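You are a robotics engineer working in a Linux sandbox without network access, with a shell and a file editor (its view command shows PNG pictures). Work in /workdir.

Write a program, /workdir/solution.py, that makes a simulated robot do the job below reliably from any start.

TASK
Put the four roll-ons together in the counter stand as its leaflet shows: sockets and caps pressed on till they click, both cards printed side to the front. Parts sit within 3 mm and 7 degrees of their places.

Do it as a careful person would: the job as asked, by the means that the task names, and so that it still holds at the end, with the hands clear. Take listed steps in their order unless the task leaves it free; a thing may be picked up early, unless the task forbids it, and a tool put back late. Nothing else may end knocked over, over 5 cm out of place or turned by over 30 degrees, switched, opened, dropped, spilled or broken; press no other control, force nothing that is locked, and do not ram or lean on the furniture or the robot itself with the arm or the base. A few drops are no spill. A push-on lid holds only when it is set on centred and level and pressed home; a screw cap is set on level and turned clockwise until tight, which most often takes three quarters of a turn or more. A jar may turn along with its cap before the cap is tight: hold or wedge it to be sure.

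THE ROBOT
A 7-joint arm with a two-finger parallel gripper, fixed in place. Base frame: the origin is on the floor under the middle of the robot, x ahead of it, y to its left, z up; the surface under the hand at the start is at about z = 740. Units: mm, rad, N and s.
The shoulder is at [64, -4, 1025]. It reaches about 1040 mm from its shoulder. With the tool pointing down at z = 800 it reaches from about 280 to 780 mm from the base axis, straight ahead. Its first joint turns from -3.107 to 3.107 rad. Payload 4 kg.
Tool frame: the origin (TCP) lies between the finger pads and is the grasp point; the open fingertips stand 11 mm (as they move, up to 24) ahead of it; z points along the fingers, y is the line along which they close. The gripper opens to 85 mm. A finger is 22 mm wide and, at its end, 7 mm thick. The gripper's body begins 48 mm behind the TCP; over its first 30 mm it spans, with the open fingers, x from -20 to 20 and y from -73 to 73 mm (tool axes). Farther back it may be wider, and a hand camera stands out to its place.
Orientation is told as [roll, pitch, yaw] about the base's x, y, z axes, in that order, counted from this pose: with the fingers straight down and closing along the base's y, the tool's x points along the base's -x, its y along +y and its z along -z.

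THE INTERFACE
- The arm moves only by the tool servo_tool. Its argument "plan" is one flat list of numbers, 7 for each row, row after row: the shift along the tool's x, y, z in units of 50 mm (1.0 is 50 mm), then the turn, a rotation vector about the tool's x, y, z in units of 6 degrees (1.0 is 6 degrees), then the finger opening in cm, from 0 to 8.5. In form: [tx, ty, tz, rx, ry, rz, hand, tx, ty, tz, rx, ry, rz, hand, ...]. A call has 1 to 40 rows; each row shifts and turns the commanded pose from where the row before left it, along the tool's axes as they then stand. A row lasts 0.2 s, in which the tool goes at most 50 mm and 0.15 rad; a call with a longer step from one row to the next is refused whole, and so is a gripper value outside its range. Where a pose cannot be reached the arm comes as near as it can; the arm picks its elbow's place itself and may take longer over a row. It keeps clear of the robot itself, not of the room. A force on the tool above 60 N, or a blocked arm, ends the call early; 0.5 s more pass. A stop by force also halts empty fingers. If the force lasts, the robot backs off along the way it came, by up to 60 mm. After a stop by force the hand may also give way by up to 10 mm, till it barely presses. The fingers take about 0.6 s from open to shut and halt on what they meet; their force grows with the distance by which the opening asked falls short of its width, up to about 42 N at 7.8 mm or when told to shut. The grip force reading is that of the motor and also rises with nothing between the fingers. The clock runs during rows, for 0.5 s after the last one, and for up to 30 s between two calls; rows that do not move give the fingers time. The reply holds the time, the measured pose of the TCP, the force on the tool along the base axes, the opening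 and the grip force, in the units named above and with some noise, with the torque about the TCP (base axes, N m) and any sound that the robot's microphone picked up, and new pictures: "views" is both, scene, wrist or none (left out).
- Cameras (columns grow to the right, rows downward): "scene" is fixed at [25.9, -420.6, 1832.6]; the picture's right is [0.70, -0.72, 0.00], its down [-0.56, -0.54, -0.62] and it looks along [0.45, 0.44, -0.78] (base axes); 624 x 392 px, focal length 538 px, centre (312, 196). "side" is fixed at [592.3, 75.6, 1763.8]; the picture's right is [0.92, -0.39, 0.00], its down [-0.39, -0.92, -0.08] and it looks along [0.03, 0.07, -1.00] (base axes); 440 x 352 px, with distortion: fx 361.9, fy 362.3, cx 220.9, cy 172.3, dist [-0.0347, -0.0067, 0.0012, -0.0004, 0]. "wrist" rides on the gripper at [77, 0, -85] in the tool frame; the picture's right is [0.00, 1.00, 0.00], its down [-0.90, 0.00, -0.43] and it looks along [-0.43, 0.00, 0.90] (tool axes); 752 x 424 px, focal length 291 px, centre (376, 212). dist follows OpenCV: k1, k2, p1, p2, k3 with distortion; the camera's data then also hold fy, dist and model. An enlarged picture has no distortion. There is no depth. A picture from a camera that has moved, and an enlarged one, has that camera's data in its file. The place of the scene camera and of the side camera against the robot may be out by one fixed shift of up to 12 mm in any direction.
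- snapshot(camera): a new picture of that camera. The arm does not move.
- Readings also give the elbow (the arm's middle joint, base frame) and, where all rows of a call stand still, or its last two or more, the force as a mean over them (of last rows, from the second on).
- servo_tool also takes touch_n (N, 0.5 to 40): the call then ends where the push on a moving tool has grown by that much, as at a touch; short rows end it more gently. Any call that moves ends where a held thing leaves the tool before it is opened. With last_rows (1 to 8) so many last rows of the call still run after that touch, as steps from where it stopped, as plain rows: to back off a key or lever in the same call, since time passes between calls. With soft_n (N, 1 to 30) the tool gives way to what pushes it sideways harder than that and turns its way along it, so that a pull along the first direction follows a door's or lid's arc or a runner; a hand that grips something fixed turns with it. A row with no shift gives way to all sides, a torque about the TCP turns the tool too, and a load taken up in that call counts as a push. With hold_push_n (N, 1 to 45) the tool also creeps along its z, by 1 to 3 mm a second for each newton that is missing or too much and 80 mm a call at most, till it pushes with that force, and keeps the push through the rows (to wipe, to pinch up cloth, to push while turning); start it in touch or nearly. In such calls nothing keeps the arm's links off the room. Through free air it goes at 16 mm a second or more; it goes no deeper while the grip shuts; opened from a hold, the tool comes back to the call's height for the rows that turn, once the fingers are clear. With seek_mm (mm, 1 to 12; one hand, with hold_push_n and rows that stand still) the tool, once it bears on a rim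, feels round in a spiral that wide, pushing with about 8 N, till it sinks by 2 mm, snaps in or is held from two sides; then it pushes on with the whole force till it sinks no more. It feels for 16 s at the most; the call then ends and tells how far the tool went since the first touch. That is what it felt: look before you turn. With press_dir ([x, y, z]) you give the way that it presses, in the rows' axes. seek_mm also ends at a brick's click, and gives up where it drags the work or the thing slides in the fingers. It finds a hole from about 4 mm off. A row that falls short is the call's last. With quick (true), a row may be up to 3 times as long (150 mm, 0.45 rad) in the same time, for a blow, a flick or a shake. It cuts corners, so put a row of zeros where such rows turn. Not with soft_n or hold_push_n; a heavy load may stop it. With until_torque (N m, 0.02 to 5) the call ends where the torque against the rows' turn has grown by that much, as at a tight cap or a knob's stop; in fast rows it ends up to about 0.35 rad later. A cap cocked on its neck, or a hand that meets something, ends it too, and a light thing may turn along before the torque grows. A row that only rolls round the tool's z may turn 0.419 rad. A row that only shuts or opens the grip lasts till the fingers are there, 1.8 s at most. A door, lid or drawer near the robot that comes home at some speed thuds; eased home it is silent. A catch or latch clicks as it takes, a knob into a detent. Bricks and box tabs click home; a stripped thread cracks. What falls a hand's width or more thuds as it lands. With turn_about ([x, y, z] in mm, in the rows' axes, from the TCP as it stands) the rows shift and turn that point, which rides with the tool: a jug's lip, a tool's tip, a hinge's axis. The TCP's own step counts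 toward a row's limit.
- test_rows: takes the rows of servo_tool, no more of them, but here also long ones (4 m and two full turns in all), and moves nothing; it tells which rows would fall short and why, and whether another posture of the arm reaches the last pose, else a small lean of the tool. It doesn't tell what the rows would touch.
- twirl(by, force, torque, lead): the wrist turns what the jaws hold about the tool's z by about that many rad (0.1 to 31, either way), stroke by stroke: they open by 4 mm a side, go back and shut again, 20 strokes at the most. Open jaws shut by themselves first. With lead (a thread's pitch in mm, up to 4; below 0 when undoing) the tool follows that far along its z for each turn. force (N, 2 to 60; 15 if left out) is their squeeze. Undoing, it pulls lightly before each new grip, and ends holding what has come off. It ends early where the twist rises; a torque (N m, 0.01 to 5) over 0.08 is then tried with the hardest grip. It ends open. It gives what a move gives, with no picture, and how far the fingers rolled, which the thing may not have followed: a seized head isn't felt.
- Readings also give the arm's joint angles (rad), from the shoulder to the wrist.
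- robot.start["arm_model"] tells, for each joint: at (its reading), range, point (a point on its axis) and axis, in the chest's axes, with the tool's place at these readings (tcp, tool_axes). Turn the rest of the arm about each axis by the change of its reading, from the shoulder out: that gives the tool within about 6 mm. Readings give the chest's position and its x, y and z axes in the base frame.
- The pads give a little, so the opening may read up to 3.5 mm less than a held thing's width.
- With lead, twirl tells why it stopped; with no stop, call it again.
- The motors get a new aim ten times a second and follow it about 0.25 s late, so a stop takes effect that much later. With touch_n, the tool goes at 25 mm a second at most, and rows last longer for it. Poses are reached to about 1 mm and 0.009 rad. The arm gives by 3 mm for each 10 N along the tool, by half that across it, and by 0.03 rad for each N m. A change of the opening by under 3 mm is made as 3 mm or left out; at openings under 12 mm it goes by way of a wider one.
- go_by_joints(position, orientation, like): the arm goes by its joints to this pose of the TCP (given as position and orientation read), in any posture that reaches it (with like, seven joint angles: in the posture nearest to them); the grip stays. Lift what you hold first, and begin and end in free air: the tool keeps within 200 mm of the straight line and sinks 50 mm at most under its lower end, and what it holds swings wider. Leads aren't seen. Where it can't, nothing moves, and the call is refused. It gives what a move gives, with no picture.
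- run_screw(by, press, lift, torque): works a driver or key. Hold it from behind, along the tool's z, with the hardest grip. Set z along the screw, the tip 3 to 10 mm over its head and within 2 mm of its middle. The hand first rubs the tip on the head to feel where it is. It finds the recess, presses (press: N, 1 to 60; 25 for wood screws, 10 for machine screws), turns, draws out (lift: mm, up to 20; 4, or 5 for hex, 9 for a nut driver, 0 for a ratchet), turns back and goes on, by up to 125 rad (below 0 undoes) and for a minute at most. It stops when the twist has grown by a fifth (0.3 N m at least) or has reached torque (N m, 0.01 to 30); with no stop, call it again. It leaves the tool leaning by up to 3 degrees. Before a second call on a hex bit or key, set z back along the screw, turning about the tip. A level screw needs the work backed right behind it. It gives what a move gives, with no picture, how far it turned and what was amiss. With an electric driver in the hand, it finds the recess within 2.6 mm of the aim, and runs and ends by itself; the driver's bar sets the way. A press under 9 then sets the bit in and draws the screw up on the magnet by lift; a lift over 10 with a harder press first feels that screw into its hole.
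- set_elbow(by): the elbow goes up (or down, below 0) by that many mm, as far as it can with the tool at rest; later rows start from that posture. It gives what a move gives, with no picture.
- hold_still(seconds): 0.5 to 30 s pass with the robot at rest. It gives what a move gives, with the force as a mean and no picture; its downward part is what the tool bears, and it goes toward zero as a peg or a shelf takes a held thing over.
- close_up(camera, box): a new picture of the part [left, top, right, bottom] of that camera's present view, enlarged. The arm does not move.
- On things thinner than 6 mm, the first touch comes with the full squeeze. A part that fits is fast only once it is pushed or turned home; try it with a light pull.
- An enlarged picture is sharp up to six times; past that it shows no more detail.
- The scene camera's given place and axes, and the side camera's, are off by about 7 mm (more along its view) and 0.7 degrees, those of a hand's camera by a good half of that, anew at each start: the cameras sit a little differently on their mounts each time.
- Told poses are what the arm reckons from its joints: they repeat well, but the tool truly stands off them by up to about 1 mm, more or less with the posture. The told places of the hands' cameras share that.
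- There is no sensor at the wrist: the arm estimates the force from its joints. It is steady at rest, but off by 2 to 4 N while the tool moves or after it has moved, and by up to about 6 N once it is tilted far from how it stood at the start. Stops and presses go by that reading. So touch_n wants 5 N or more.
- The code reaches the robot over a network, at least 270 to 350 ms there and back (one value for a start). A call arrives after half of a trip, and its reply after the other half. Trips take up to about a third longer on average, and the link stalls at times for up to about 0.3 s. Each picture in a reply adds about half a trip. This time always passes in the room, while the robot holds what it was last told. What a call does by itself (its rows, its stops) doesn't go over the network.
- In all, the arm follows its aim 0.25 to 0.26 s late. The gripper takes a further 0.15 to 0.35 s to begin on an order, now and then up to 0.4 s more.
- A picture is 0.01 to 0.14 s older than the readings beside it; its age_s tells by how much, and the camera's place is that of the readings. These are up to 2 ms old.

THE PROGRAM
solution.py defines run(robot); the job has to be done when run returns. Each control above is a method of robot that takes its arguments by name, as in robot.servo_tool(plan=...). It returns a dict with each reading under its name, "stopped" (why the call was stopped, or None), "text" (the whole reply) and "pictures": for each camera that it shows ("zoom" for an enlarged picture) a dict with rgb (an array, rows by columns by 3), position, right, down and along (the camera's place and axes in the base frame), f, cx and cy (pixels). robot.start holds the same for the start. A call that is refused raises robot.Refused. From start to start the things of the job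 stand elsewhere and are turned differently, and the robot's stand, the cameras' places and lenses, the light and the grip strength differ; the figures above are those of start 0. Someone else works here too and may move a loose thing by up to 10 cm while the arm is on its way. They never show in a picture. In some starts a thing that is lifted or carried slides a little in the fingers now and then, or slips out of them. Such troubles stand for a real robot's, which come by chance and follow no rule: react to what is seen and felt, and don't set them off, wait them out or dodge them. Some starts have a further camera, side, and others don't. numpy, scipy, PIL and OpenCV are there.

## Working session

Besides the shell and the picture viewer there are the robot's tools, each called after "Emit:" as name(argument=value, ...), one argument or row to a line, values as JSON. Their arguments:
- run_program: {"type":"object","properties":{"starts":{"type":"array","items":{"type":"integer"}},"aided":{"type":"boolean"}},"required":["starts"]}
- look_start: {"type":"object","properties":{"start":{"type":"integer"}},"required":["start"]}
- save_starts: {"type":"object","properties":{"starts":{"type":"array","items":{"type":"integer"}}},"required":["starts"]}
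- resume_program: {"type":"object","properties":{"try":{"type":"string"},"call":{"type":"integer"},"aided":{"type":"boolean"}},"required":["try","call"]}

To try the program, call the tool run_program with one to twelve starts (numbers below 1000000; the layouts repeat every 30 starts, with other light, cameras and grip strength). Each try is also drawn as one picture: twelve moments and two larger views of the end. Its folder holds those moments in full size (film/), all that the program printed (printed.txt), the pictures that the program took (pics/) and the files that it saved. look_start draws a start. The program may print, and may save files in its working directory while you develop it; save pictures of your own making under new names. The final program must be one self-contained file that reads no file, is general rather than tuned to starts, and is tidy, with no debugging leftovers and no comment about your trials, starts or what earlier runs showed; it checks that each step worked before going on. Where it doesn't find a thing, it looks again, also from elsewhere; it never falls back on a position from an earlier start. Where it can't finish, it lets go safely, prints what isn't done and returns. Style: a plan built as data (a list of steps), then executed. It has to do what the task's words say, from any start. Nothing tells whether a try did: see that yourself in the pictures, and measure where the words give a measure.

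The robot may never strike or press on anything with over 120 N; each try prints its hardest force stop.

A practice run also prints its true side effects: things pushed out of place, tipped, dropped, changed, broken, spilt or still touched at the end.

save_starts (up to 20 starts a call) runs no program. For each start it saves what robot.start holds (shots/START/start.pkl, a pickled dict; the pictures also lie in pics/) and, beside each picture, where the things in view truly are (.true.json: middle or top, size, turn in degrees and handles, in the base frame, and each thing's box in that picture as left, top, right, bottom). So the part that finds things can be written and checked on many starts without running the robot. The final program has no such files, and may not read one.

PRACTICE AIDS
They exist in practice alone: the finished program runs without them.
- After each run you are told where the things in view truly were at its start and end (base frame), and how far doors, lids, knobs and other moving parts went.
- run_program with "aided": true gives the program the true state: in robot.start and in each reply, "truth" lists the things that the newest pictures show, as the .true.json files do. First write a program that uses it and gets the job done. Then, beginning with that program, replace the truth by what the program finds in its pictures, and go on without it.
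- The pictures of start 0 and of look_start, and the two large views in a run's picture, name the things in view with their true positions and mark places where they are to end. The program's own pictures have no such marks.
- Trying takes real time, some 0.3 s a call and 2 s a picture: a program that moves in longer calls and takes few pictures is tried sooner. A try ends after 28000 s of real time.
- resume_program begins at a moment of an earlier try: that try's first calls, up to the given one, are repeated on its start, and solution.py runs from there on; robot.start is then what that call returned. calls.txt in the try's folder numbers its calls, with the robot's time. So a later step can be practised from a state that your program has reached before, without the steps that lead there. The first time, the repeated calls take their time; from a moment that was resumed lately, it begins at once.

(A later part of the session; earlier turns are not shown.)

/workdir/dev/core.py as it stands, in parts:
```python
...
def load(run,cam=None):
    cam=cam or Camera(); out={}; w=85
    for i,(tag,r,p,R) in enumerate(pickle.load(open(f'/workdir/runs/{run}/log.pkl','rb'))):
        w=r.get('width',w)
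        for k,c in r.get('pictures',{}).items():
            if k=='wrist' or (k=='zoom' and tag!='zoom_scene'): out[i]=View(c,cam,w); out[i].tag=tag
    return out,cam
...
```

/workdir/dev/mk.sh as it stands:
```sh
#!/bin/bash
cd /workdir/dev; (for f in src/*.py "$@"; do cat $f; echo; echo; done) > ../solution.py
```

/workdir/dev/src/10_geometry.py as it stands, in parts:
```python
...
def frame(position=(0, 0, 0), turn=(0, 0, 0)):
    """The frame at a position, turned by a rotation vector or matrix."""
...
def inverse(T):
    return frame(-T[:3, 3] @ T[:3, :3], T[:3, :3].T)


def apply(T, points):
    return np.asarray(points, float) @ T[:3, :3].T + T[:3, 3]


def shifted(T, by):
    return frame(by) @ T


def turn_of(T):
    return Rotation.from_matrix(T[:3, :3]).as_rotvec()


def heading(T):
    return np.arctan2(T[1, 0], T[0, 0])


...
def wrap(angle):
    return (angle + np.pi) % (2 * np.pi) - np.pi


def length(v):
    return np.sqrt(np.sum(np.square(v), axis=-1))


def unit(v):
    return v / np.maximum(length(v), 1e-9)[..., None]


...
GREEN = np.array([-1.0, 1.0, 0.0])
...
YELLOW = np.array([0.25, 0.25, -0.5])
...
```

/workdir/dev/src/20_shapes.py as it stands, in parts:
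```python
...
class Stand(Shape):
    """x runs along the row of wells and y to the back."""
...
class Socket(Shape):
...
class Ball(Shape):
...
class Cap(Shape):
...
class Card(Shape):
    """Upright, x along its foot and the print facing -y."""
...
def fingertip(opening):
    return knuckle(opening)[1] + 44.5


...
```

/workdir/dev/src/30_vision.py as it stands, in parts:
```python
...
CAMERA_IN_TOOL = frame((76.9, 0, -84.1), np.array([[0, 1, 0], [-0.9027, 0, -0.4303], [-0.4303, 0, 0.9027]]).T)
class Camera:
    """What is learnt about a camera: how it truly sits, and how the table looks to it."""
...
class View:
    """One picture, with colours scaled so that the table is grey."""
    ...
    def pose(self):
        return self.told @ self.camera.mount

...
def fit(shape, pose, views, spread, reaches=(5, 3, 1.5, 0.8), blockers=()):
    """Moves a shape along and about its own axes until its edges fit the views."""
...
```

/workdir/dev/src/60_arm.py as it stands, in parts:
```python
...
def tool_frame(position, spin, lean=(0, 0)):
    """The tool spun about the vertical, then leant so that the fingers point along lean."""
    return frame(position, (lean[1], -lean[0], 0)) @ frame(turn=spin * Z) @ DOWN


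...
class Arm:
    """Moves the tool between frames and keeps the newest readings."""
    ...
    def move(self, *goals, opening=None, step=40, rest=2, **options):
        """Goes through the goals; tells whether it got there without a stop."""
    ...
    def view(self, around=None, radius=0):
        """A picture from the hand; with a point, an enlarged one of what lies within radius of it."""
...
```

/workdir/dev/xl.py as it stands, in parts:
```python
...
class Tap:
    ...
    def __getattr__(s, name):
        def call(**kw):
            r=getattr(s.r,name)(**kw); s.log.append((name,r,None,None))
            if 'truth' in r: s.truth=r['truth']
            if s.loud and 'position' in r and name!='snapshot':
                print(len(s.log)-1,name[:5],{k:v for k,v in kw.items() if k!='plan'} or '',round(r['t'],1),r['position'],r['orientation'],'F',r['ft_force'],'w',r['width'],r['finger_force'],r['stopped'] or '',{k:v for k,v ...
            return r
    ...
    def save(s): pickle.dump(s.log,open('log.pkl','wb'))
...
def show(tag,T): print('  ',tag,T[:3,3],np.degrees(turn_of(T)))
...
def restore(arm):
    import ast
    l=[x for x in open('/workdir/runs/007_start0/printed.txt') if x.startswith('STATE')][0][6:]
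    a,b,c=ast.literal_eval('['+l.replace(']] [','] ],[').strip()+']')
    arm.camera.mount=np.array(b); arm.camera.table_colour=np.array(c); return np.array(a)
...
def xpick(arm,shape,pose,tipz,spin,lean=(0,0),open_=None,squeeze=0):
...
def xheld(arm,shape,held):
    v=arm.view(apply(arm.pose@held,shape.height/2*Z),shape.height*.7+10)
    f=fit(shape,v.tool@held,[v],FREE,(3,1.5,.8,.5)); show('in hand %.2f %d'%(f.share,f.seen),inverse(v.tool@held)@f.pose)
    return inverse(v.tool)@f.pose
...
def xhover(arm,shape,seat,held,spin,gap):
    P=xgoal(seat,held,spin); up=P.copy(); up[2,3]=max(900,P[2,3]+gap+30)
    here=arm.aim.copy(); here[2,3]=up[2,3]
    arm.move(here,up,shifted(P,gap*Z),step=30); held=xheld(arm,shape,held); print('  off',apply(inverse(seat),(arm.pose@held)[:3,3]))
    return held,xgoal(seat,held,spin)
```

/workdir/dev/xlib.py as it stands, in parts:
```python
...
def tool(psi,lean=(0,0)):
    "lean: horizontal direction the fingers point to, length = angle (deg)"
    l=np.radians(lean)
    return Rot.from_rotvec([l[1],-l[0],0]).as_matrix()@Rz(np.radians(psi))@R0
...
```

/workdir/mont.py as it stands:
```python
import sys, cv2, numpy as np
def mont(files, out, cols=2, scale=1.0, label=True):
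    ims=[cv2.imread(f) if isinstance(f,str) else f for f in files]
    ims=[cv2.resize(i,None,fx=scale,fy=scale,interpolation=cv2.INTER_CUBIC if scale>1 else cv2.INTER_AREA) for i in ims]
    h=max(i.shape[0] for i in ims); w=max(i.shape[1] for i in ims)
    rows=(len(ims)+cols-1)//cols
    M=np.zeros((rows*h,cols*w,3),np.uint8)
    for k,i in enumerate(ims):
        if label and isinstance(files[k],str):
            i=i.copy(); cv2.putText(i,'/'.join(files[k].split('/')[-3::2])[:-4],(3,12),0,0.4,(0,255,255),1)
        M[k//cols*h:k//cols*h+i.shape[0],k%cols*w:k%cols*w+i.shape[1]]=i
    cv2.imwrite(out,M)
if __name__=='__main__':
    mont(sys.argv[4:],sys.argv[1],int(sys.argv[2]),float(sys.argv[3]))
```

View /workdir/v/a.png

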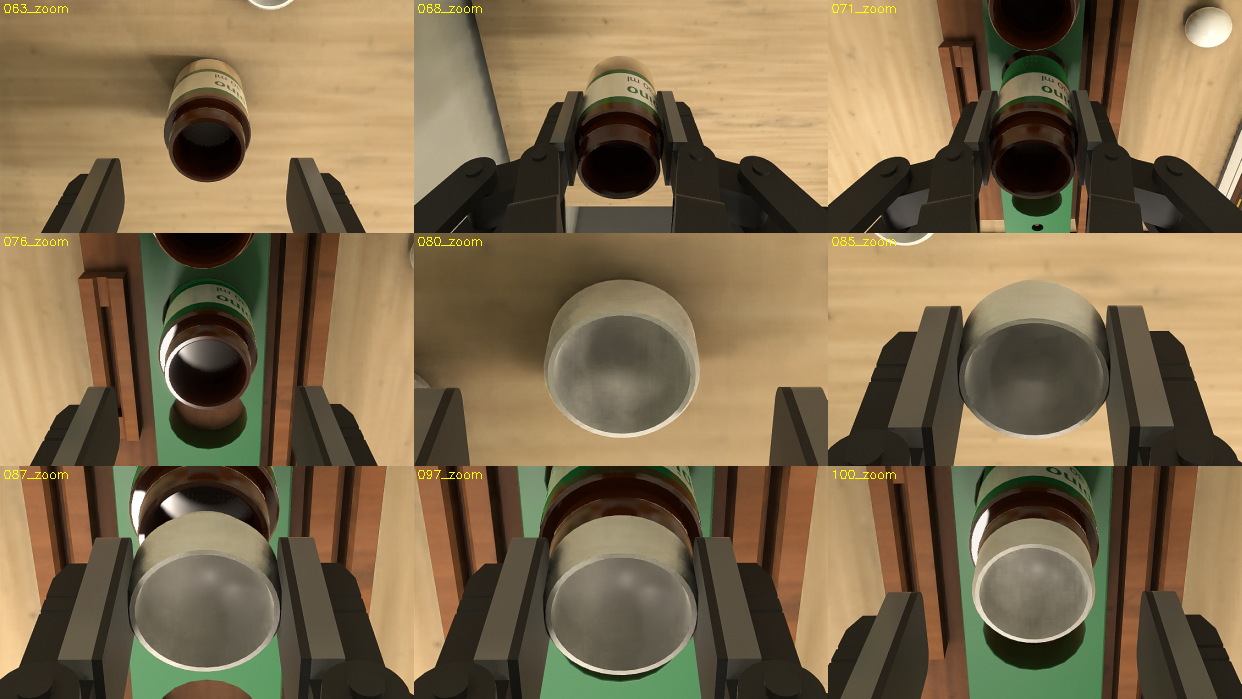

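```bash
cd /workdir/dev && python3 - <<'E'
import pickle
L=pickle.load(open('../runs/008_start0/log.pkl','rb'))
print(L[11][1]['text']); print(L[42][1]['text'])
E
cat > e3.py <<'E'
def run(robot):
    robot=Tap(robot); arm=Arm(robot); st=restore(arm)
    try:
        seat=st@frame((-27-1.1,1.85,16+64-8))
        seat=fit(Socket(),seat,[arm.view(seat[:3,3]+10*Z,30)],(2,2,0,0,0,0),(3,1.5,.8,.5)).pose; show('socket',inverse(st)@seat)
        spin=-np.pi/2
        held=xpick(arm,Ball(),frame((510,-184,739.5)),8.5,-np.pi)
        held,P=xhover(arm,Ball(),seat@frame(8*Z),held,spin,16)
        arm.move(shifted(P,-3*Z),touch_n=6,step=3); print('  off',apply(inverse(seat),(arm.pose@held)[:3,3]))
        held=xheld(arm,Ball(),held)
        arm.move(opening=40,rest=1); arm.move(shifted(arm.aim,30*Z),step=20)
        f=fit(Ball(),seat@frame(6*Z),[arm.view(seat[:3,3]+15*Z,30)],(0.3,0.3,5,0,0,0),(5,3,1.5,.8,.5)); show('ball %.2f'%f.share,inverse(seat)@f.pose)
        held=xpick(arm,Cap(),frame((447,-140,739.5)),14,-np.pi)
        held,P=xhover(arm,Cap(),seat@frame(0*Z),held,spin,36)
        arm.move(shifted(P,-8*Z),touch_n=6,step=3); print('  off',apply(inverse(seat),(arm.pose@held)[:3,3]))
        for n in (5,10,15,20,25,30):
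            arm.move(hold_push_n=n,rest=4); print('  off',apply(inverse(seat),(arm.pose@held)[:3,3]))
        held=xheld(arm,Cap(),held)
        arm.move(opening=52,rest=1); arm.move(shifted(arm.aim,40*Z),step=20)
        f=fit(Cap(),seat,[arm.view(seat[:3,3]+25*Z,40)],(2,2,5,0,0,0),(5,3,1.5,.8,.5)); show('cap %.2f'%f.share,inverse(seat)@f.pose)
    finally: robot.save()
E
./mk.sh xl.py e3.py
```

```text
t: 75.7
position: [615.5, 201.3, 802.5]
orientation: [-0.005, -0.007, -1.576]
ft_force: [0.4, -0.7, 4.5]
moment: [0.08, 0.0, -0.08]
width: 36.8
finger_force: 41.2
joint angles: [0.473, 0.909, 0.25, 1.257, -0.227, 1.009, 1.372]
elbow: [359.1, 147.0, 1282.0]
joints allow a turn about the tool's z of: [4.887, -2.443]
chest position: [0.1, 0.1, 1024.9]
chest axes: [[1.0, 0.0, 0.0], [0.0, 1.0, 0.0], [0.0, 0.0, 1.0]]
stopped in row 8: the force on the tool changed by as much as was asked; the commanded pose now lies on the row's line, as far along as the tool got
t: 136.8
position: [616.5, 149.0, 842.8]
orientation: [0.003, 0.0, -1.578]
ft_force: [-5.6, -1.9, 24.3]
mean force: [-5.56, -1.92, 23.09]
moment: [-0.05, 0.18, -0.13]
width: 30.4
finger_force: 42.0
joint angles: [0.382, 0.819, 0.232, 1.302, -0.195, 1.04, 1.442]
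elbow: [347.9, 109.9, 1311.2]
joints allow a turn about the tool's z of: [5.061, -2.269]
chest position: [-0.4, 0.0, 1024.9]
chest axes: [[1.0, 0.0, 0.0006], [0.0, 1.0, 0.0001], [-0.0006, -0.0001, 1.0]]
heard: snap
```

Emit:
resume_program(
  try="runs/008_start0",
  call=77,
)

```text
start 0: the program ran to its end; ended at 209 s after 35 calls; force stops 0; side effects: none; picture: runs/009_start0/film.png
truly, at the start (base frame, mm): wooden counter stand middle [615.0, 120.0, 756.0], turned -90.0 degrees; green well plate middle [464.0, 150.0, 748.0], turned 65.0 degrees; green header card middle [678.0, 467.0, 810.0], turned 2.0 degrees; yellow ticket middle [544.0, 460.0, 768.0], turned 2.0 degrees; brown roll-on bottle middle [617.0, 369.0, 772.0], turned 122.0 degrees; white roller ball middle [510.0, -184.0, 752.0], turned 31.0 degrees; brown roll-on bottle middle [452.0, 400.0, 772.0], turned 119.0 degrees; white roller ball middle [771.0, -160.0, 752.0], turned -103.0 degrees; brown roll-on bottle middle [717.0, 382.0, 772.0], turned 1.0 degrees; white roller ball middle [712.0, 253.0, 752.0], turned -112.0 degrees; brown roll-on bottle middle [844.0, 378.0, 772.0], turned 86.0 degrees; white roller ball middle [724.0, 171.0, 752.0], turned -45.0 degrees; white ball socket middle [514.0, 373.0, 750.0], turned -82.0 degrees; orange cap middle [447.0, -140.0, 760.0], turned -120.0 degrees; white ball socket middle [534.0, 319.0, 750.0], turned 29.0 degrees; orange cap middle [569.0, -140.0, 760.0], turned -81.0 degrees
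truly, at the end (base frame, mm): wooden counter stand middle [615.0, 120.0, 756.0], turned -90.0 degrees; green well plate middle [616.0, 121.0, 764.0], turned 90.0 degrees; green header card middle [678.0, 467.0, 810.0], turned 2.0 degrees; yellow ticket middle [544.0, 460.0, 768.0], turned 2.0 degrees; brown roll-on bottle middle [616.0, 201.0, 788.0], turned -149.0 degrees; white roller ball middle [616.0, 148.0, 831.0], turned 119.0 degrees; brown roll-on bottle middle [617.0, 149.0, 788.0], turned -153.0 degrees; white roller ball middle [771.0, -160.0, 752.0], turned -103.0 degrees; brown roll-on bottle middle [717.0, 382.0, 772.0], turned 1.0 degrees; white roller ball middle [712.0, 253.0, 752.0], turned -112.0 degrees; brown roll-on bottle middle [844.0, 378.0, 772.0], turned 86.0 degrees; white roller ball middle [724.0, 171.0, 752.0], turned -45.0 degrees; white ball socket middle [514.0, 373.0, 750.0], turned -82.0 degrees; orange cap middle [617.0, 149.0, 828.0], turned -30.0 degrees; white ball socket middle [617.0, 149.0, 822.0], turned 118.0 degrees; orange cap middle [569.0, -140.0, 760.0], turned -81.0 degrees
8.7 [447.9, -139.4, 776.2] [0.0, 0.003, 3.14] F [0.3, -0.8, 2.2] w 56.5 0.1  {'mean force': [0.32, -0.74, 2.12]}
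20 servo  180.9 [448.0, -139.6, 775.9] [0.0, 0.005, 3.14] F [0.7, -1.2, 0.6] w 36.8 41.8  {'mean force': [0.66, -1.16, 1.12]}
21 servo  183.2 [447.7, -140.5, 899.3] [0.0, 0.005, 3.141] F [1.8, 0.0, 0.8] w 36.8 41.9  {'mean force': [1.52, 0.02, 1.22]}
   in hand 0.75 148 [-0.85  0.6  -1.03] [ 0.2   0.41 -0.  ]
23 servo  188.3 [616.4, 150.4, 884.3] [0.005, 0.011, -1.574] F [-0.7, 0.0, 1.1] w 36.8 42.0  {'mean force': [-0.43, -0.17, 0.97]}
   in hand 0.72 148 [0.01 0.03 0.09] [ 0.01  0.03 -0.  ]
  off [-1.14  0.4  35.74]
25 servo {'touch_n': 6} 193.3 [616.5, 149.4, 844.8] [0.005, 0.01, -1.571] F [1.6, 0.1, 3.4] w 36.8 41.9 stopped in row 16: the force on the tool changed by as much as was asked; the commanded pose now lies on the row's line, as far along as the tool got {'stopped in row 16': "the force on the tool changed by as much as was asked; the commanded pose now lies on the row's line, as far along as the tool got"}
  off [-0.1   0.51 -3.76]
26 servo {'hold_push_n': 5} 195.1 [616.6, 149.5, 844.7] [0.005, 0.01, -1.571] F [1.2, -0.1, 6.3] w 36.8 42.0  {'mean force': [1.42, -0.04, 4.91]}
  off [-0.2   0.61 -3.86]
27 servo {'hold_push_n': 10} 196.8 [616.8, 149.6, 844.5] [0.005, 0.01, -1.571] F [-0.4, -0.5, 10.9] w 36.8 41.6  {'mean force': [0.24, -0.32, 9.04]}
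  off [-0.3   0.81 -4.06]
28 servo {'hold_push_n': 15} 198.5 [615.9, 149.6, 843.6] [0.002, 0.008, -1.571] F [-1.5, -0.8, 14.4] w 36.8 41.4  {'mean force': [-1.46, -0.82, 13.17], 'heard': 'snap'}
  off [-0.23 -0.2  -4.96]
29 servo {'hold_push_n': 20} 200.2 [616.0, 149.6, 843.5] [0.002, 0.008, -1.571] F [-3.2, -1.4, 20.4] w 36.8 42.1  {'mean force': [-2.79, -1.22, 18.77]}
  off [-0.23 -0.1  -5.06]
30 servo {'hold_push_n': 25} 201.9 [616.1, 149.7, 843.5] [0.002, 0.008, -1.572] F [-4.7, -1.6, 25.0] w 36.8 42.1  {'mean force': [-4.37, -1.62, 23.78]}
  off [-0.33 -0.01 -5.06]
31 servo {'hold_push_n': 30} 203.6 [616.4, 149.8, 843.2] [0.005, 0.01, -1.571] F [-6.7, -2.0, 29.6] w 36.8 42.0  {'mean force': [-6.33, -1.96, 28.67]}
  off [-0.5   0.41 -5.36]
   in hand 0.69 146 [0.04 0.3  0.37] [ 0.7   0.17 -0.  ]
33 servo  206.9 [616.1, 149.6, 843.4] [0.005, 0.01, -1.571] F [1.7, 0.8, 1.1] w 52.7 0.1  {'mean force': [1.63, 0.88, 1.19]}
34 servo  208.7 [616.6, 149.8, 865.9] [0.005, 0.01, -1.571] F [0.9, 0.4, -1.6] w 52.7 0.1  {'mean force': [0.61, 0.45, -1.16]}
   cap 0.95 [-0.79  0.5  -4.5 ] [0. 0. 0.]
```

```bash
cd /workdir && head -28 runs/009_start0/printed.txt | cut -c1-200; tail -2 runs/009_start0/calls.txt; cd runs/009_start0/pics; python3 ../../../mont.py ../../../v/a.png 3 0.55 $(ls *zoom.png | tail -10 | sed '2d')
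```

```text
   socket [-28.38   1.79  72.  ] [0. 0. 0.]
2 servo  144.8 [616.6, 148.5, 900.3] [0.002, -0.004, -1.578] F [0.3, 0.1, 1.2] w 48.3 0.2  
3 servo  149.4 [511.4, -184.1, 803.7] [0.002, 0.0, -3.138] F [0.4, -1.5, 2.0] w 45.1 0.2  {'mean force': [0.66, -1.51, 1.5]}
  found [-0.26  0.09  0.  ] 1.0 78
5 servo {'touch_n': 8} 152.5 [510.5, -184.5, 771.8] [0.002, 0.0, -3.138] F [1.0, -1.6, 2.7] w 45.1 0.0  {'mean force': [1.02, -1.55, 2.54]}
6 servo  154.5 [510.6, -184.5, 772.0] [0.002, 0.0, -3.138] F [1.0, -1.6, 2.7] w 24.8 42.5  {'mean force': [1.05, -1.52, 2.65]}
7 servo  157.0 [511.6, -184.0, 900.3] [0.002, 0.0, -3.136] F [0.3, -0.3, 0.3] w 24.8 41.8  {'mean force': [0.16, -0.16, 0.62]}
   in hand 0.56 70 [-0.46 -0.88 -0.35] [ 0.4  -0.21  0.  ]
9 servo  162.1 [615.8, 150.0, 867.7] [0.003, -0.003, -1.567] F [0.8, 0.4, 1.1] w 24.8 41.7  {'mean force': [0.65, 0.51, 1.18]}
   in hand 0.57 68 [ 0.    0.31 -0.02] [-0.14  0.   -0.  ]
  off [-0.46 -0.28 15.62]
11 servo {'touch_n': 6} 165.3 [616.2, 149.9, 855.0] [-0.003, 0.004, -1.567] F [-0.1, -0.6, 1.3] w 24.8 41.4 stopped in row 8: the force on the tool changed by as much as was asked; the commanded pose 
  off [-0.59 -0.08 10.91]
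   in hand 0.76 68 [-0.03  0.01 -0.02] [-0.01 -0.01  0.  ]
13 servo  167.4 [616.4, 150.0, 854.9] [-0.002, 0.004, -1.567] F [0.2, -0.6, 0.7] w 40.3 0.1  {'mean force': [0.17, -0.53, 0.73]}
14 servo  169.1 [616.9, 150.2, 884.8] [-0.002, 0.004, -1.567] F [1.2, -0.1, 0.6] w 40.3 0.0  {'mean force': [1.15, -0.28, 0.49]}
   ball 0.67 [-0.07  0.05  5.94] [0. 0. 0.]
16 servo  170.8 [616.6, 150.3, 899.8] [-0.002, 0.004, -1.567] F [-0.3, -0.2, -0.6] w 40.3 0.0  
17 servo  175.2 [447.0, -139.5, 816.0] [0.0, 0.002, 3.14] F [0.1, -0.3, 2.7] w 56.5 0.0  {'mean force': [0.42, -0.37, 2.06]}
  found [ 0.49 -0.14  0.  ] 0.95 145
19 servo {'touch_n': 8} 178.7 [447.9, -139.4, 776.2] [0.0, 0.003, 3.14] F [0.3, -0.8, 2.2] w 56.5 0.1  {'mean force': [0.32, -0.74, 2.12]}
20 servo  180.9 [448.0, -139.6, 775.9] [0.0, 0.005, 3.14] F [0.7, -1.2, 0.6] w 36.8 41.8  {'mean force': [0.66, -1.16, 1.12]}
21 servo  183.2 [447.7, -140.5, 899.3] [0.0, 0.005, 3.141] F [1.8, 0.0, 0.8] w 36.8 41.9  {'mean force': [1.52, 0.02, 1.22]}
   in hand 0.75 148 [-0.85  0.6  -1.03] [ 0.2   0.41 -0.  ]
23 servo  188.3 [616.4, 150.4, 884.3] [0.005, 0.011, -1.574] F [-0.7, 0.0, 1.1] w 36.8 42.0  {'mean force': [-0.43, -0.17, 0.97]}
   in hand 0.72 148 [0.01 0.03 0.09] [ 0.01  0.03 -0.  ]
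  off [-1.14  0.4  35.74]
25 servo {'touch_n': 6} 193.3 [616.5, 149.4, 844.8] [0.005, 0.01, -1.571] F [1.6, 0.1, 3.4] w 36.8 41.9 stopped in row 16: the force on the tool changed by as much as was asked; the commanded pose now
111 208.7 s servo_tool
112 209.1 s close_up
```

View /workdir/v/a.png

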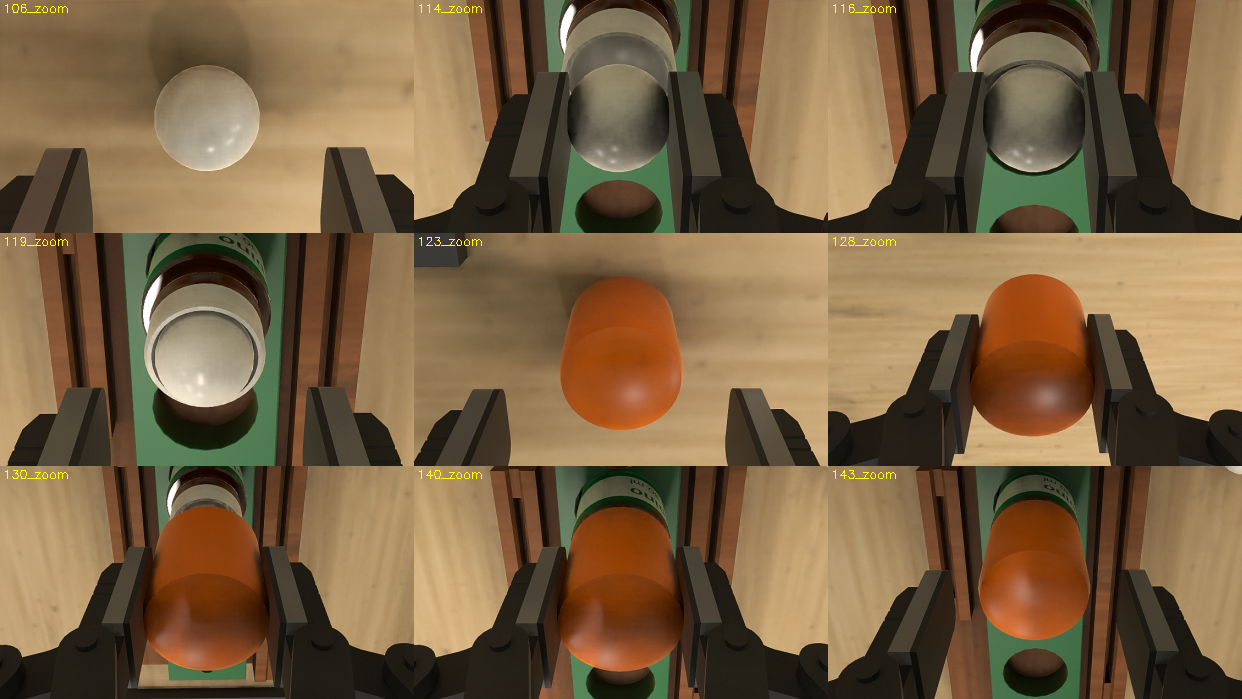

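```bash
cd /workdir/dev
cat > e4.py <<'E'
def run(robot):
    robot=Tap(robot); arm=Arm(robot); st=restore(arm)
    try:
        arm.move(shifted(arm.aim,80*Z),opening=0)
        arm.move(tool_frame((350,470,900),-np.pi/2,(0,1.0)))
        arm.move(shifted(arm.aim,150*Y),touch_n=6,step=10); print('tip',apply(arm.pose,(-11,0,24)),apply(arm.pose,(11,0,24)))
        arm.move(shifted(arm.aim,-100*Y),opening=85)
        H=Card(90,125,GREEN); h=frame((678,467,748),np.radians(2)*Z)@frame(turn=-.03*X); h[1,3]-=2
        arm.move(tool_frame((620,350,930),-np.pi/2,(0,.9))); v1=arm.view()
        T=Card(30,40,YELLOW); t=frame((544,460,748),np.radians(2)*Z)
        arm.move(tool_frame((520,400,850),-np.pi/2,(0,.9))); v2=arm.view()
        spin=np.radians(-178)
        arm.move(tool_frame((520,400,950),-np.pi/2,(0,.5)),tool_frame((660,466,930),spin,(.2,0)),opening=25); v3=arm.view()
        f=fit(H,h,[v1,v3],(5,5,2,.05,.005,.05)); show('header %.2f'%f.share,f.pose); h=f.pose
        grip=frame((0,0,125+fingertip(3)-22))@tool_frame((0,0,0),-np.pi,(.2,0))
        G=h@grip
        arm.move(G@frame(-35*Z)); arm.view()
        arm.move(G,touch_n=8,step=10); arm.move(opening=0,rest=1); held=inverse(arm.pose)@h; arm.view()
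        arm.move(shifted(arm.aim,(h[:3,2]*40)),step=10); arm.move(shifted(arm.aim,(-100,-100,100)),step=30)
        v=arm.view(); f=fit(H,v.tool@held,[v],(2,1,2,.02,.03,.02),(3,1.5,.8,.5)); show('in hand %.2f %d'%(f.share,f.seen),inverse(v.tool@held)@f.pose); held=inverse(v.tool)@f.pose
        seat=st@frame((0,45,32)); P=seat@inverse(held)
        arm.move(shifted(P,100*Z),shifted(P,5*Z),step=30); v=arm.view()
        f=fit(H,v.tool@held,[v],(2,1,2,.02,.03,.02),(3,1.5,.8,.5)); show('in hand %.2f %d'%(f.share,f.seen),inverse(v.tool@held)@f.pose); held=inverse(v.tool)@f.pose
        f=fit(Stand(),st,[v],(1,1,0,0,0,.005),(2,1,.5)); show('stand %.2f %d'%(f.share,f.seen),inverse(st)@f.pose)
        show('off',inverse(seat)@arm.pose@held); P=seat@inverse(held)
        arm.move(shifted(P,-25*Z),touch_n=6,step=3); show('off',inverse(seat)@arm.pose@held); arm.view()
        if (inverse(seat)@arm.pose@held)[2,3]>-5:
            arm.move(hold_push_n=8,seek_mm=3,rest=3,press_dir=(-arm.pose[2,:3]).tolist()); show('off',inverse(seat)@arm.pose@held)
        arm.move(opening=20,rest=1); arm.move(shifted(arm.aim,50*Z)); arm.view()
    finally: robot.save()
E
./mk.sh xl.py e4.py
```

```text
(no output)
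```

Emit:
resume_program(
  try="runs/009_start0",
  call=111,
)

```text
start 0: the program ran to its end; ended at 274 s after 26 calls; force stops 0; side effects: none; picture: runs/010_start0/film.png
truly, at the start (base frame, mm): wooden counter stand middle [615.0, 120.0, 756.0], turned -90.0 degrees; green well plate middle [464.0, 150.0, 748.0], turned 65.0 degrees; green header card middle [678.0, 467.0, 810.0], turned 2.0 degrees; yellow ticket middle [544.0, 460.0, 768.0], turned 2.0 degrees; brown roll-on bottle middle [617.0, 369.0, 772.0], turned 122.0 degrees; white roller ball middle [510.0, -184.0, 752.0], turned 31.0 degrees; brown roll-on bottle middle [452.0, 400.0, 772.0], turned 119.0 degrees; white roller ball middle [771.0, -160.0, 752.0], turned -103.0 degrees; brown roll-on bottle middle [717.0, 382.0, 772.0], turned 1.0 degrees; white roller ball middle [712.0, 253.0, 752.0], turned -112.0 degrees; brown roll-on bottle middle [844.0, 378.0, 772.0], turned 86.0 degrees; white roller ball middle [724.0, 171.0, 752.0], turned -45.0 degrees; white ball socket middle [514.0, 373.0, 750.0], turned -82.0 degrees; orange cap middle [447.0, -140.0, 760.0], turned -120.0 degrees; white ball socket middle [534.0, 319.0, 750.0], turned 29.0 degrees; orange cap middle [569.0, -140.0, 760.0], turned -81.0 degrees
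truly, at the end (base frame, mm): wooden counter stand middle [615.0, 120.0, 756.0], turned -90.0 degrees; green well plate middle [616.0, 121.0, 764.0], turned 90.0 degrees; green header card middle [718.0, 116.0, 765.0], turned -91.0 degrees; yellow ticket middle [545.0, 455.0, 768.0], turned 5.0 degrees; brown roll-on bottle middle [616.0, 201.0, 788.0], turned -149.0 degrees; white roller ball middle [616.0, 148.0, 831.0], turned 119.0 degrees; brown roll-on bottle middle [617.0, 149.0, 788.0], turned -153.0 degrees; white roller ball middle [771.0, -160.0, 752.0], turned -103.0 degrees; brown roll-on bottle middle [717.0, 382.0, 772.0], turned 1.0 degrees; white roller ball middle [712.0, 253.0, 752.0], turned -112.0 degrees; brown roll-on bottle middle [844.0, 378.0, 772.0], turned 86.0 degrees; white roller ball middle [722.0, 170.0, 752.0], turned -48.0 degrees; white ball socket middle [514.0, 373.0, 750.0], turned -82.0 degrees; orange cap middle [617.0, 149.0, 828.0], turned -30.0 degrees; orange cap middle [569.0, -140.0, 760.0], turned -81.0 degrees; white ball socket middle [614.0, 299.0, 750.0], turned -97.0 degrees
 0.201, -3.054] F [1.4, -0.8, 1.2] w 25.2 0.0  {'out of reach, approached as far as the arm can': 'row 17 (row 17: joint 4 at its end (1 is at the shoulder); short by 6.0 mm and 0.052 rad)'}
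   header 0.76 [677.88 463.18 746.27] [-2.64  0.06  1.97]
11 servo  233.7 [658.3, 464.9, 922.5] [0.007, 0.204, -3.062] F [1.6, -1.0, 3.6] w 25.2 0.1  {'out of reach, approached as far as the arm can': 'row 1 (row 1: joint 4 at its end (1 is at the shoulder); short by 17.0 mm and 0.035 rad)'}
13 servo {'touch_n': 8} 237.0 [665.1, 465.3, 887.6] [0.007, 0.202, -3.054] F [1.6, 0.2, 1.7] w 25.2 0.1  {'mean force': [1.31, 0.03, 1.84]}
14 servo  238.7 [665.3, 465.3, 887.8] [0.009, 0.202, -3.054] F [1.5, 0.0, 1.3] w 2.7 36.7  {'mean force': [1.53, 0.1, 1.57]}
16 servo  241.0 [663.5, 464.0, 917.8] [0.007, 0.212, -3.054] F [0.7, -0.3, 0.1] w 2.7 36.8  {'out of reach, approached as far as the arm can': 'row 4 (row 4: joint 4 at its end (1 is at the shoulder); short by 11.0 mm and 0.0 rad)'}
17 servo  244.0 [567.7, 354.9, 1011.5] [0.007, 0.21, -3.054] F [0.3, 0.8, 2.4] w 2.7 37.2  {'mean force': [0.31, 0.41, 2.11]}
   in hand 0.96 139 [0.02 1.88 0.38] [ 2.19 -0.31  2.81]
19 servo  249.2 [662.5, 127.0, 911.9] [-0.016, 0.173, 1.627] F [0.0, 1.7, 10.3] w 2.7 37.2  {'mean force': [0.25, 1.63, 9.57]}
   in hand 0.95 132 [ 1.61  0.69 -0.17] [ 0.18 -0.3  -0.2 ]
   stand 0.76 229 [0.21 0.63 0.  ] [ 0.    0.   -0.02]
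   off [ 2.49  6.68 -1.06] [1.1  1.27 3.11]
21 servo {'touch_n': 6} 251.3 [663.5, 126.7, 912.0] [-0.017, 0.171, 1.627] F [0.1, -0.2, 2.9] w 3.1 36.8 stopped in row 3: the force on the tool changed by as much as was asked; the commanded pose now lies on the row's line, as far along as the tool got {'stopped in row 3': "the force on the tool changed by as much as was asked; the commanded pose now lies on the row's line, as far along as the tool got"}
   off [ 2.5   7.81 -0.97] [1.16 1.38 3.12]
23 servo {'hold_push_n': 8, 'seek_mm': 3, 'press_dir': [-0.17016784907847388, 0.016751249681473068, 0.9852727027448362]} 269.4 [666.3, 128.8, 911.5] [-0.019, 0.171, 1.631] F [-0.9, 2.4, 11.4] w 3.1 36.7  {'mean force': [-0.18, -0.23, 8.88], 'the tool went since the first touch': [2.4, 2.1, -0.4]}
   off [ 0.36 10.92 -1.47] [1.27 1.39 3.37]
24 servo  271.3 [666.1, 128.4, 911.5] [-0.017, 0.171, 1.634] F [0.2, -0.6, 3.1] w 19.9 0.1  {'mean force': [0.07, -0.45, 3.18]}
25 servo  273.0 [665.6, 126.1, 955.3] [-0.017, 0.171, 1.625] F [0.0, 1.0, 0.7] w 19.9 0.1  {'mean force': [0.02, 0.72, 0.76]}
```

```bash
cd /workdir && head -10 runs/010_start0/printed.txt | cut -c1-260; cd runs/010_start0/pics; python3 ../../../mont.py ../../../v/a.png 3 0.6 $(ls *wrist.png | tail -9)
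```

```text
1 servo  210.4 [616.8, 149.3, 946.4] [0.007, 0.007, -1.571] F [-0.2, -0.8, 2.0] w 0.0 30.3  {'mean force': [-0.28, -0.8, 2.31]}
2 servo  214.6 [349.8, 469.4, 900.3] [-0.002, 1.002, -1.576] F [3.2, -2.3, 0.3] w 0.0 30.6  {'mean force': [3.23, -2.13, 0.59]}
3 servo {'touch_n': 6} 218.1 [349.0, 523.4, 900.2] [-0.002, 1.002, -1.576] F [2.0, -1.9, 0.3] w 0.0 31.2 stopped in row 7: the force on the tool changed by as much as was asked; the commanded pose now lies on the row's line, as far along as the tool got {'stop
tip [349.03 537.7  878.01] [349.09 549.55 896.54]
4 servo  220.1 [349.5, 423.7, 900.0] [0.005, 1.0, -1.567] F [3.4, 2.3, 1.9] w 84.8 0.0  {'mean force': [3.41, 1.41, 1.8]}
5 servo  222.9 [621.4, 351.1, 930.4] [-0.001, 0.897, -1.565] F [0.0, -0.5, 1.4] w 84.8 0.0  {'mean force': [0.11, -0.51, 1.42]}
7 servo  225.7 [521.7, 400.4, 850.1] [0.0, 0.897, -1.567] F [3.5, 0.7, 0.8] w 84.8 0.0  {'mean force': [3.38, 0.58, 0.76]}
9 servo  231.1 [656.1, 464.7, 930.2] [0.0, 0.201, -3.054] F [1.4, -0.8, 1.2] w 25.2 0.0  {'out of reach, approached as far as the arm can': 'row 17 (row 17: joint 4 at its end (1 is at the shoulder); short by 6.0 mm and 0.052 rad)'}
   header 0.76 [677.88 463.18 746.27] [-2.64  0.06  1.97]
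11 servo  233.7 [658.3, 464.9, 922.5] [0.007, 0.204, -3.062] F [1.6, -1.0, 3.6] w 25.2 0.1  {'out of reach, approached as far as the arm can': 'row 1 (row 1: joint 4 at its end (1 is at the shoulder); short by 17.0 mm and 0.035 rad)'}
```

View /workdir/v/a.png

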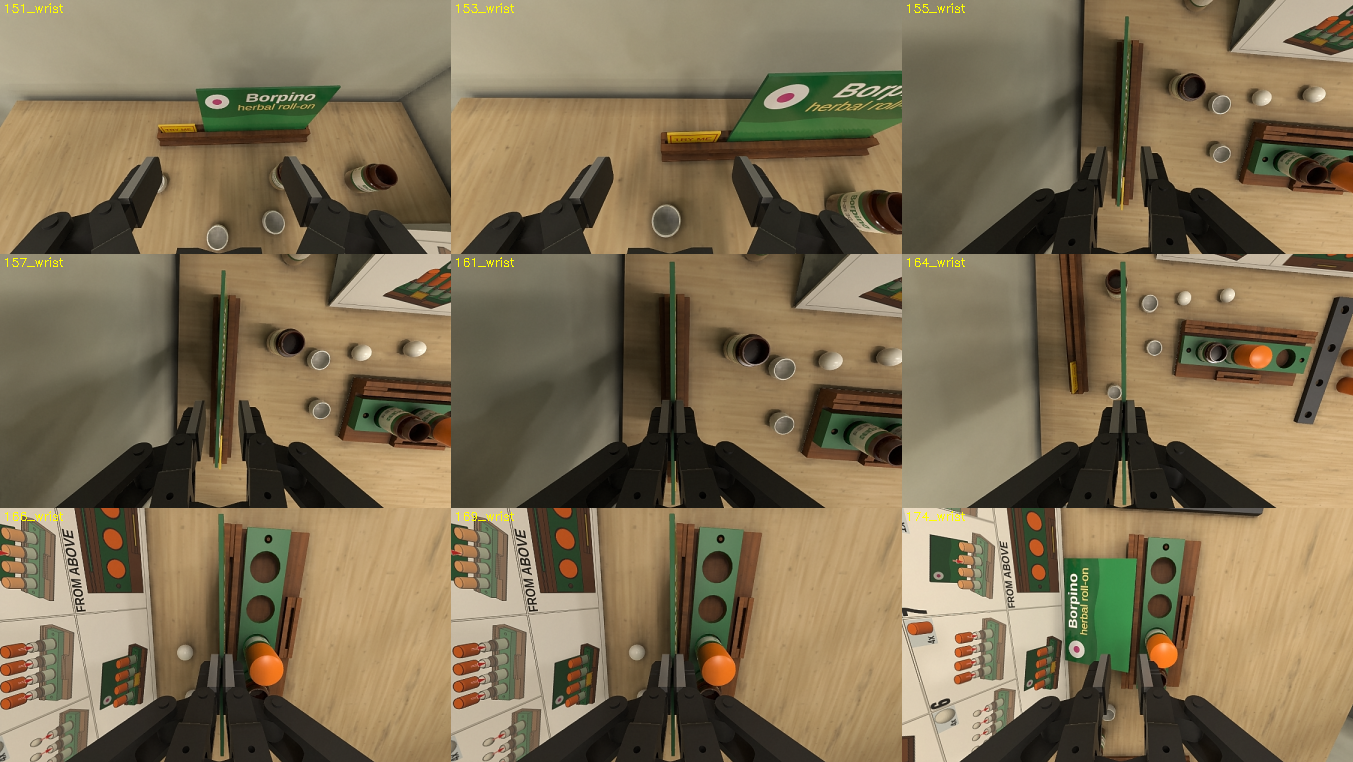

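```bash
cd /workdir/dev
cat > src/60_arm.py <<'E'
# ---------------------------------------------------------------- the arm

SHOULDER = np.array([60.0, 0, 1025])
UPPER_ARM, FOREARM, HAND = 420.8, 314.4, 309.5
DOWN = frame(turn=np.pi * Y)


def tool_frame(position, spin, lean=(0, 0)):
    """The tool spun about the vertical, then leant so that the fingers point along lean."""
    return frame(position, (lean[1], -lean[0], 0)) @ frame(turn=spin * Z) @ DOWN


def bearing(point):
    return np.arctan2(point[1] - SHOULDER[1], point[0] - SHOULDER[0])


def attitude(T, roll=0.0):
    """Position, spin and lean of a tool frame, with the spin nearest to that roll of the wrist."""
    lean = np.arccos(np.clip(-T[2, 2], -1, 1)) * unit(T[:2, 2])
    spin = heading(frame(turn=(-lean[1], lean[0], 0)) @ T @ DOWN)
    near = bearing(T[:3, 3]) + roll - np.pi
    return np.array([*T[:3, 3], near + wrap(spin - near), *lean])


def reachable(T):
    """Whether the arm, elbow up, has this pose well within its joints' ranges."""
    wrist = T[:3, 3] - HAND * T[:3, 2] - SHOULDER
    span = length(wrist)
    if not 265 < span < 724:
        return False
    slope = np.arcsin(wrist[2] / span) - np.arccos((FOREARM ** 2 + span ** 2 - UPPER_ARM ** 2) / (2 * FOREARM * span))
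    x, y, z = (np.cos(slope) * unit(wrist * [1, 1, 0]) + np.sin(slope) * Z) @ T[:3, :3]
    spin = attitude(T)[3] - bearing(T[:3, 3]) + np.pi
    return 0.15 < np.arccos(z) < 1.95 and abs(np.arctan2(y, x)) < 2.8 and abs(spin) < 2.8


def between(start, goals, step, roll=0.0):
    """Tool frames through the goals, at most step mm and 0.13 rad apart."""
    start, poses = attitude(start, roll), []
    for end in map(attitude, goals):
        count = int(np.ceil(max(length((end - start)[:3]) / step, length((end - start)[3:]) / 0.13, 1e-6)))
        poses += [tool_frame(at[:3], at[3], at[4:]) for at in np.linspace(start, end, count + 1)[1:]]
        start = end
    return poses


class Arm:
    """Moves the tool between frames and keeps the newest readings.

    Rows count from the commanded pose, which is never told: aim is the estimate of it.
    """

    def __init__(self, robot):
        self.robot, self.camera, self.heard = robot, Camera(), []
        self.take(robot.start)
        self.aim, self.opening = self.pose, min(85.0, self.width)

    def take(self, reply):
        turn = Rotation.from_euler('xyz', reply['orientation']).as_matrix()
        self.pose = frame(reply['position'], turn) @ DOWN
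        self.width, self.roll = reply['width'], reply['joint angles'][6]
        self.heard += [reply['heard']] if reply.get('heard') else []
        self.stopped = reply['stopped']

    def send(self, poses, rest, **options):
        """Runs through the poses and rests; tells whether the tool stands at the last one."""
        poses = [self.aim] + poses
        poses += poses[-1:] * rest
        for first in range(0, len(poses) - 1, 40):
            rows = [inverse(a) @ b for a, b in zip(poses[first:first + 40], poses[first + 1:])]
            plan = [[*row[:3, 3] / 50, *turn_of(row) / np.radians(6), self.opening / 10] for row in rows]
            self.take(self.robot.servo_tool(plan=np.ravel(plan).tolist(), **options))
            error = inverse(poses[first + len(rows)]) @ self.pose
            if self.stopped or length(error[:3, 3]) > 10:
                break
        error = inverse(poses[-1]) @ self.pose
        turned, there = length(turn_of(error)) < 0.02, length(error[:3, 3]) < 2
        if turned and there and not self.stopped:
            self.aim = poses[-1] @ frame(0.25 * error[:3, 3], 0.25 * turn_of(error))
            return True
        self.aim = frame(self.pose[:3, 3], (poses[-1] if turned else self.pose)[:3, :3])
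        return False

    def move(self, *goals, step=40, rest=2, **options):
        """Goes through the goals; tells whether it got there without a stop."""
        if self.send(between(self.aim, goals, step, self.roll), rest, **options):
            return True
        return not self.stopped and self.send(between(self.aim, goals[-1:], step, self.roll), rest, **options)

    def open_to(self, opening):
        self.opening, aim = float(np.clip(opening, 0, 85)), self.aim
        self.send([], 1)
        self.aim = aim

    def push(self, force, **options):
        """Presses straight down, whichever way the tool leans."""
        self.send([], 4, hold_push_n=force, press_dir=(-self.aim[2, :3]).tolist(), **options)

    def view(self, around=None, radius=0):
        """A picture from the hand; with a point, an enlarged one of what lies within radius of it."""
        if around is None:
            return View(self.robot.snapshot(camera='wrist')['pictures']['wrist'], self.camera, self.width)
        x, y, z = apply(inverse(self.pose @ CAMERA_IN_TOOL @ self.camera.mount), around)
        size = np.array([752, 424])
        half = size / 2 * np.clip(291 * radius / max(z, 1) / 212, 1 / 6, 1)
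        middle = np.clip(size / 2 + 291 * np.array([x, y]) / max(z, 1), half, size - half)
        box = np.round([*middle - half, *middle + half]).astype(int).tolist()
        return View(self.robot.close_up(camera='wrist', box=box)['pictures']['zoom'], self.camera, self.width)
E
sed -i "s/not in(\"joints allow a turn about the tool's z of\",/not in(\"joints allow a turn about the tool's z of\",'mean force',/; s/r\['stopped'\] or ''/(r['stopped'] or '')[:30]/; s/if k not in(/if 'stopped' not in k and k not in(/" xl.py
cat > e4.py <<'E'
def run(robot):
    robot=Tap(robot); arm=Arm(robot); st=restore(arm)
    try:
        arm.move(shifted(arm.aim,80*Z)); arm.open_to(25)
        H=Card(90,125,GREEN); h=frame((678,463.2,748),np.radians(2)*Z)@frame(turn=-.045*X)
        grip=frame((0,0,125-14))@tool_frame((0,0,0),-np.pi,(.5,0))@frame(-(fingertip(3)-8)*Z)
        G=h@grip; print(reachable(G),reachable(shifted(G,50*Z)))
        arm.move(shifted(G,(-100,-100,70)),shifted(G,40*Z)); v=arm.view()
        f=fit(H,h,[v],(5,5,1,.05,.005,.05)); show('header %.2f'%f.share,f.pose); h=f.pose; G=h@grip
        arm.move(G,touch_n=8,step=10); arm.open_to(0); held=inverse(arm.pose)@h; arm.view()
        arm.move(shifted(arm.aim,(h[:3,2]*40)),step=10); arm.move(shifted(arm.aim,(-100,-100,100)),step=30)
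        v=arm.view(); f=fit(H,v.tool@held,[v],(2,1,2,.02,.03,.02),(3,1.5,.8,.5)); show('in hand %.2f %d'%(f.share,f.seen),inverse(v.tool@held)@f.pose); held=inverse(v.tool)@f.pose
        seat=st@frame((0,45,32)); P=seat@inverse(held)
        arm.move(shifted(P,100*Z),shifted(P,5*Z),step=30); v=arm.view()
        f=fit(H,v.tool@held,[v],(2,1,2,.02,.03,.02),(3,1.5,.8,.5)); show('in hand %.2f %d'%(f.share,f.seen),inverse(v.tool@held)@f.pose); held=inverse(v.tool)@f.pose
        f=fit(Stand(),st,[v],(1,1,0,0,0,.005),(2,1,.5)); show('stand %.2f %d'%(f.share,f.seen),inverse(st)@f.pose)
        show('off',inverse(seat)@arm.pose@held); robot.loud=0
        for dx,dy in [(d,0) for d in (-3,-2,-1.5,-1,-.5,0,.5,1,1.5,2,3)]+[(0,-2),(0,2),(0,0)]:
            P=seat@frame((dx,dy,0))@inverse(held)
            arm.move(shifted(P,3*Z),step=10,rest=0)
            arm.move(shifted(P,-25*Z),touch_n=6,step=3); show('off %s %s'%(dx,dy),inverse(seat)@arm.pose@held)
            if (dx,dy)!=(0,0): arm.move(shifted(P,3*Z),step=10,rest=0)
        v=arm.view();f=fit(H,v.tool@held,[v],(2,1,2,.02,.03,.02),(3,1.5,.8,.5)); show('in hand %.2f %d'%(f.share,f.seen),inverse(v.tool@held)@f.pose)
        if (inverse(seat)@arm.pose@held)[2,3]<-5:
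            arm.open_to(20); arm.move(shifted(arm.aim,50*Z)); arm.view()
    finally: robot.save()
E
./mk.sh xl.py e4.py
```

```text
(no output)
```

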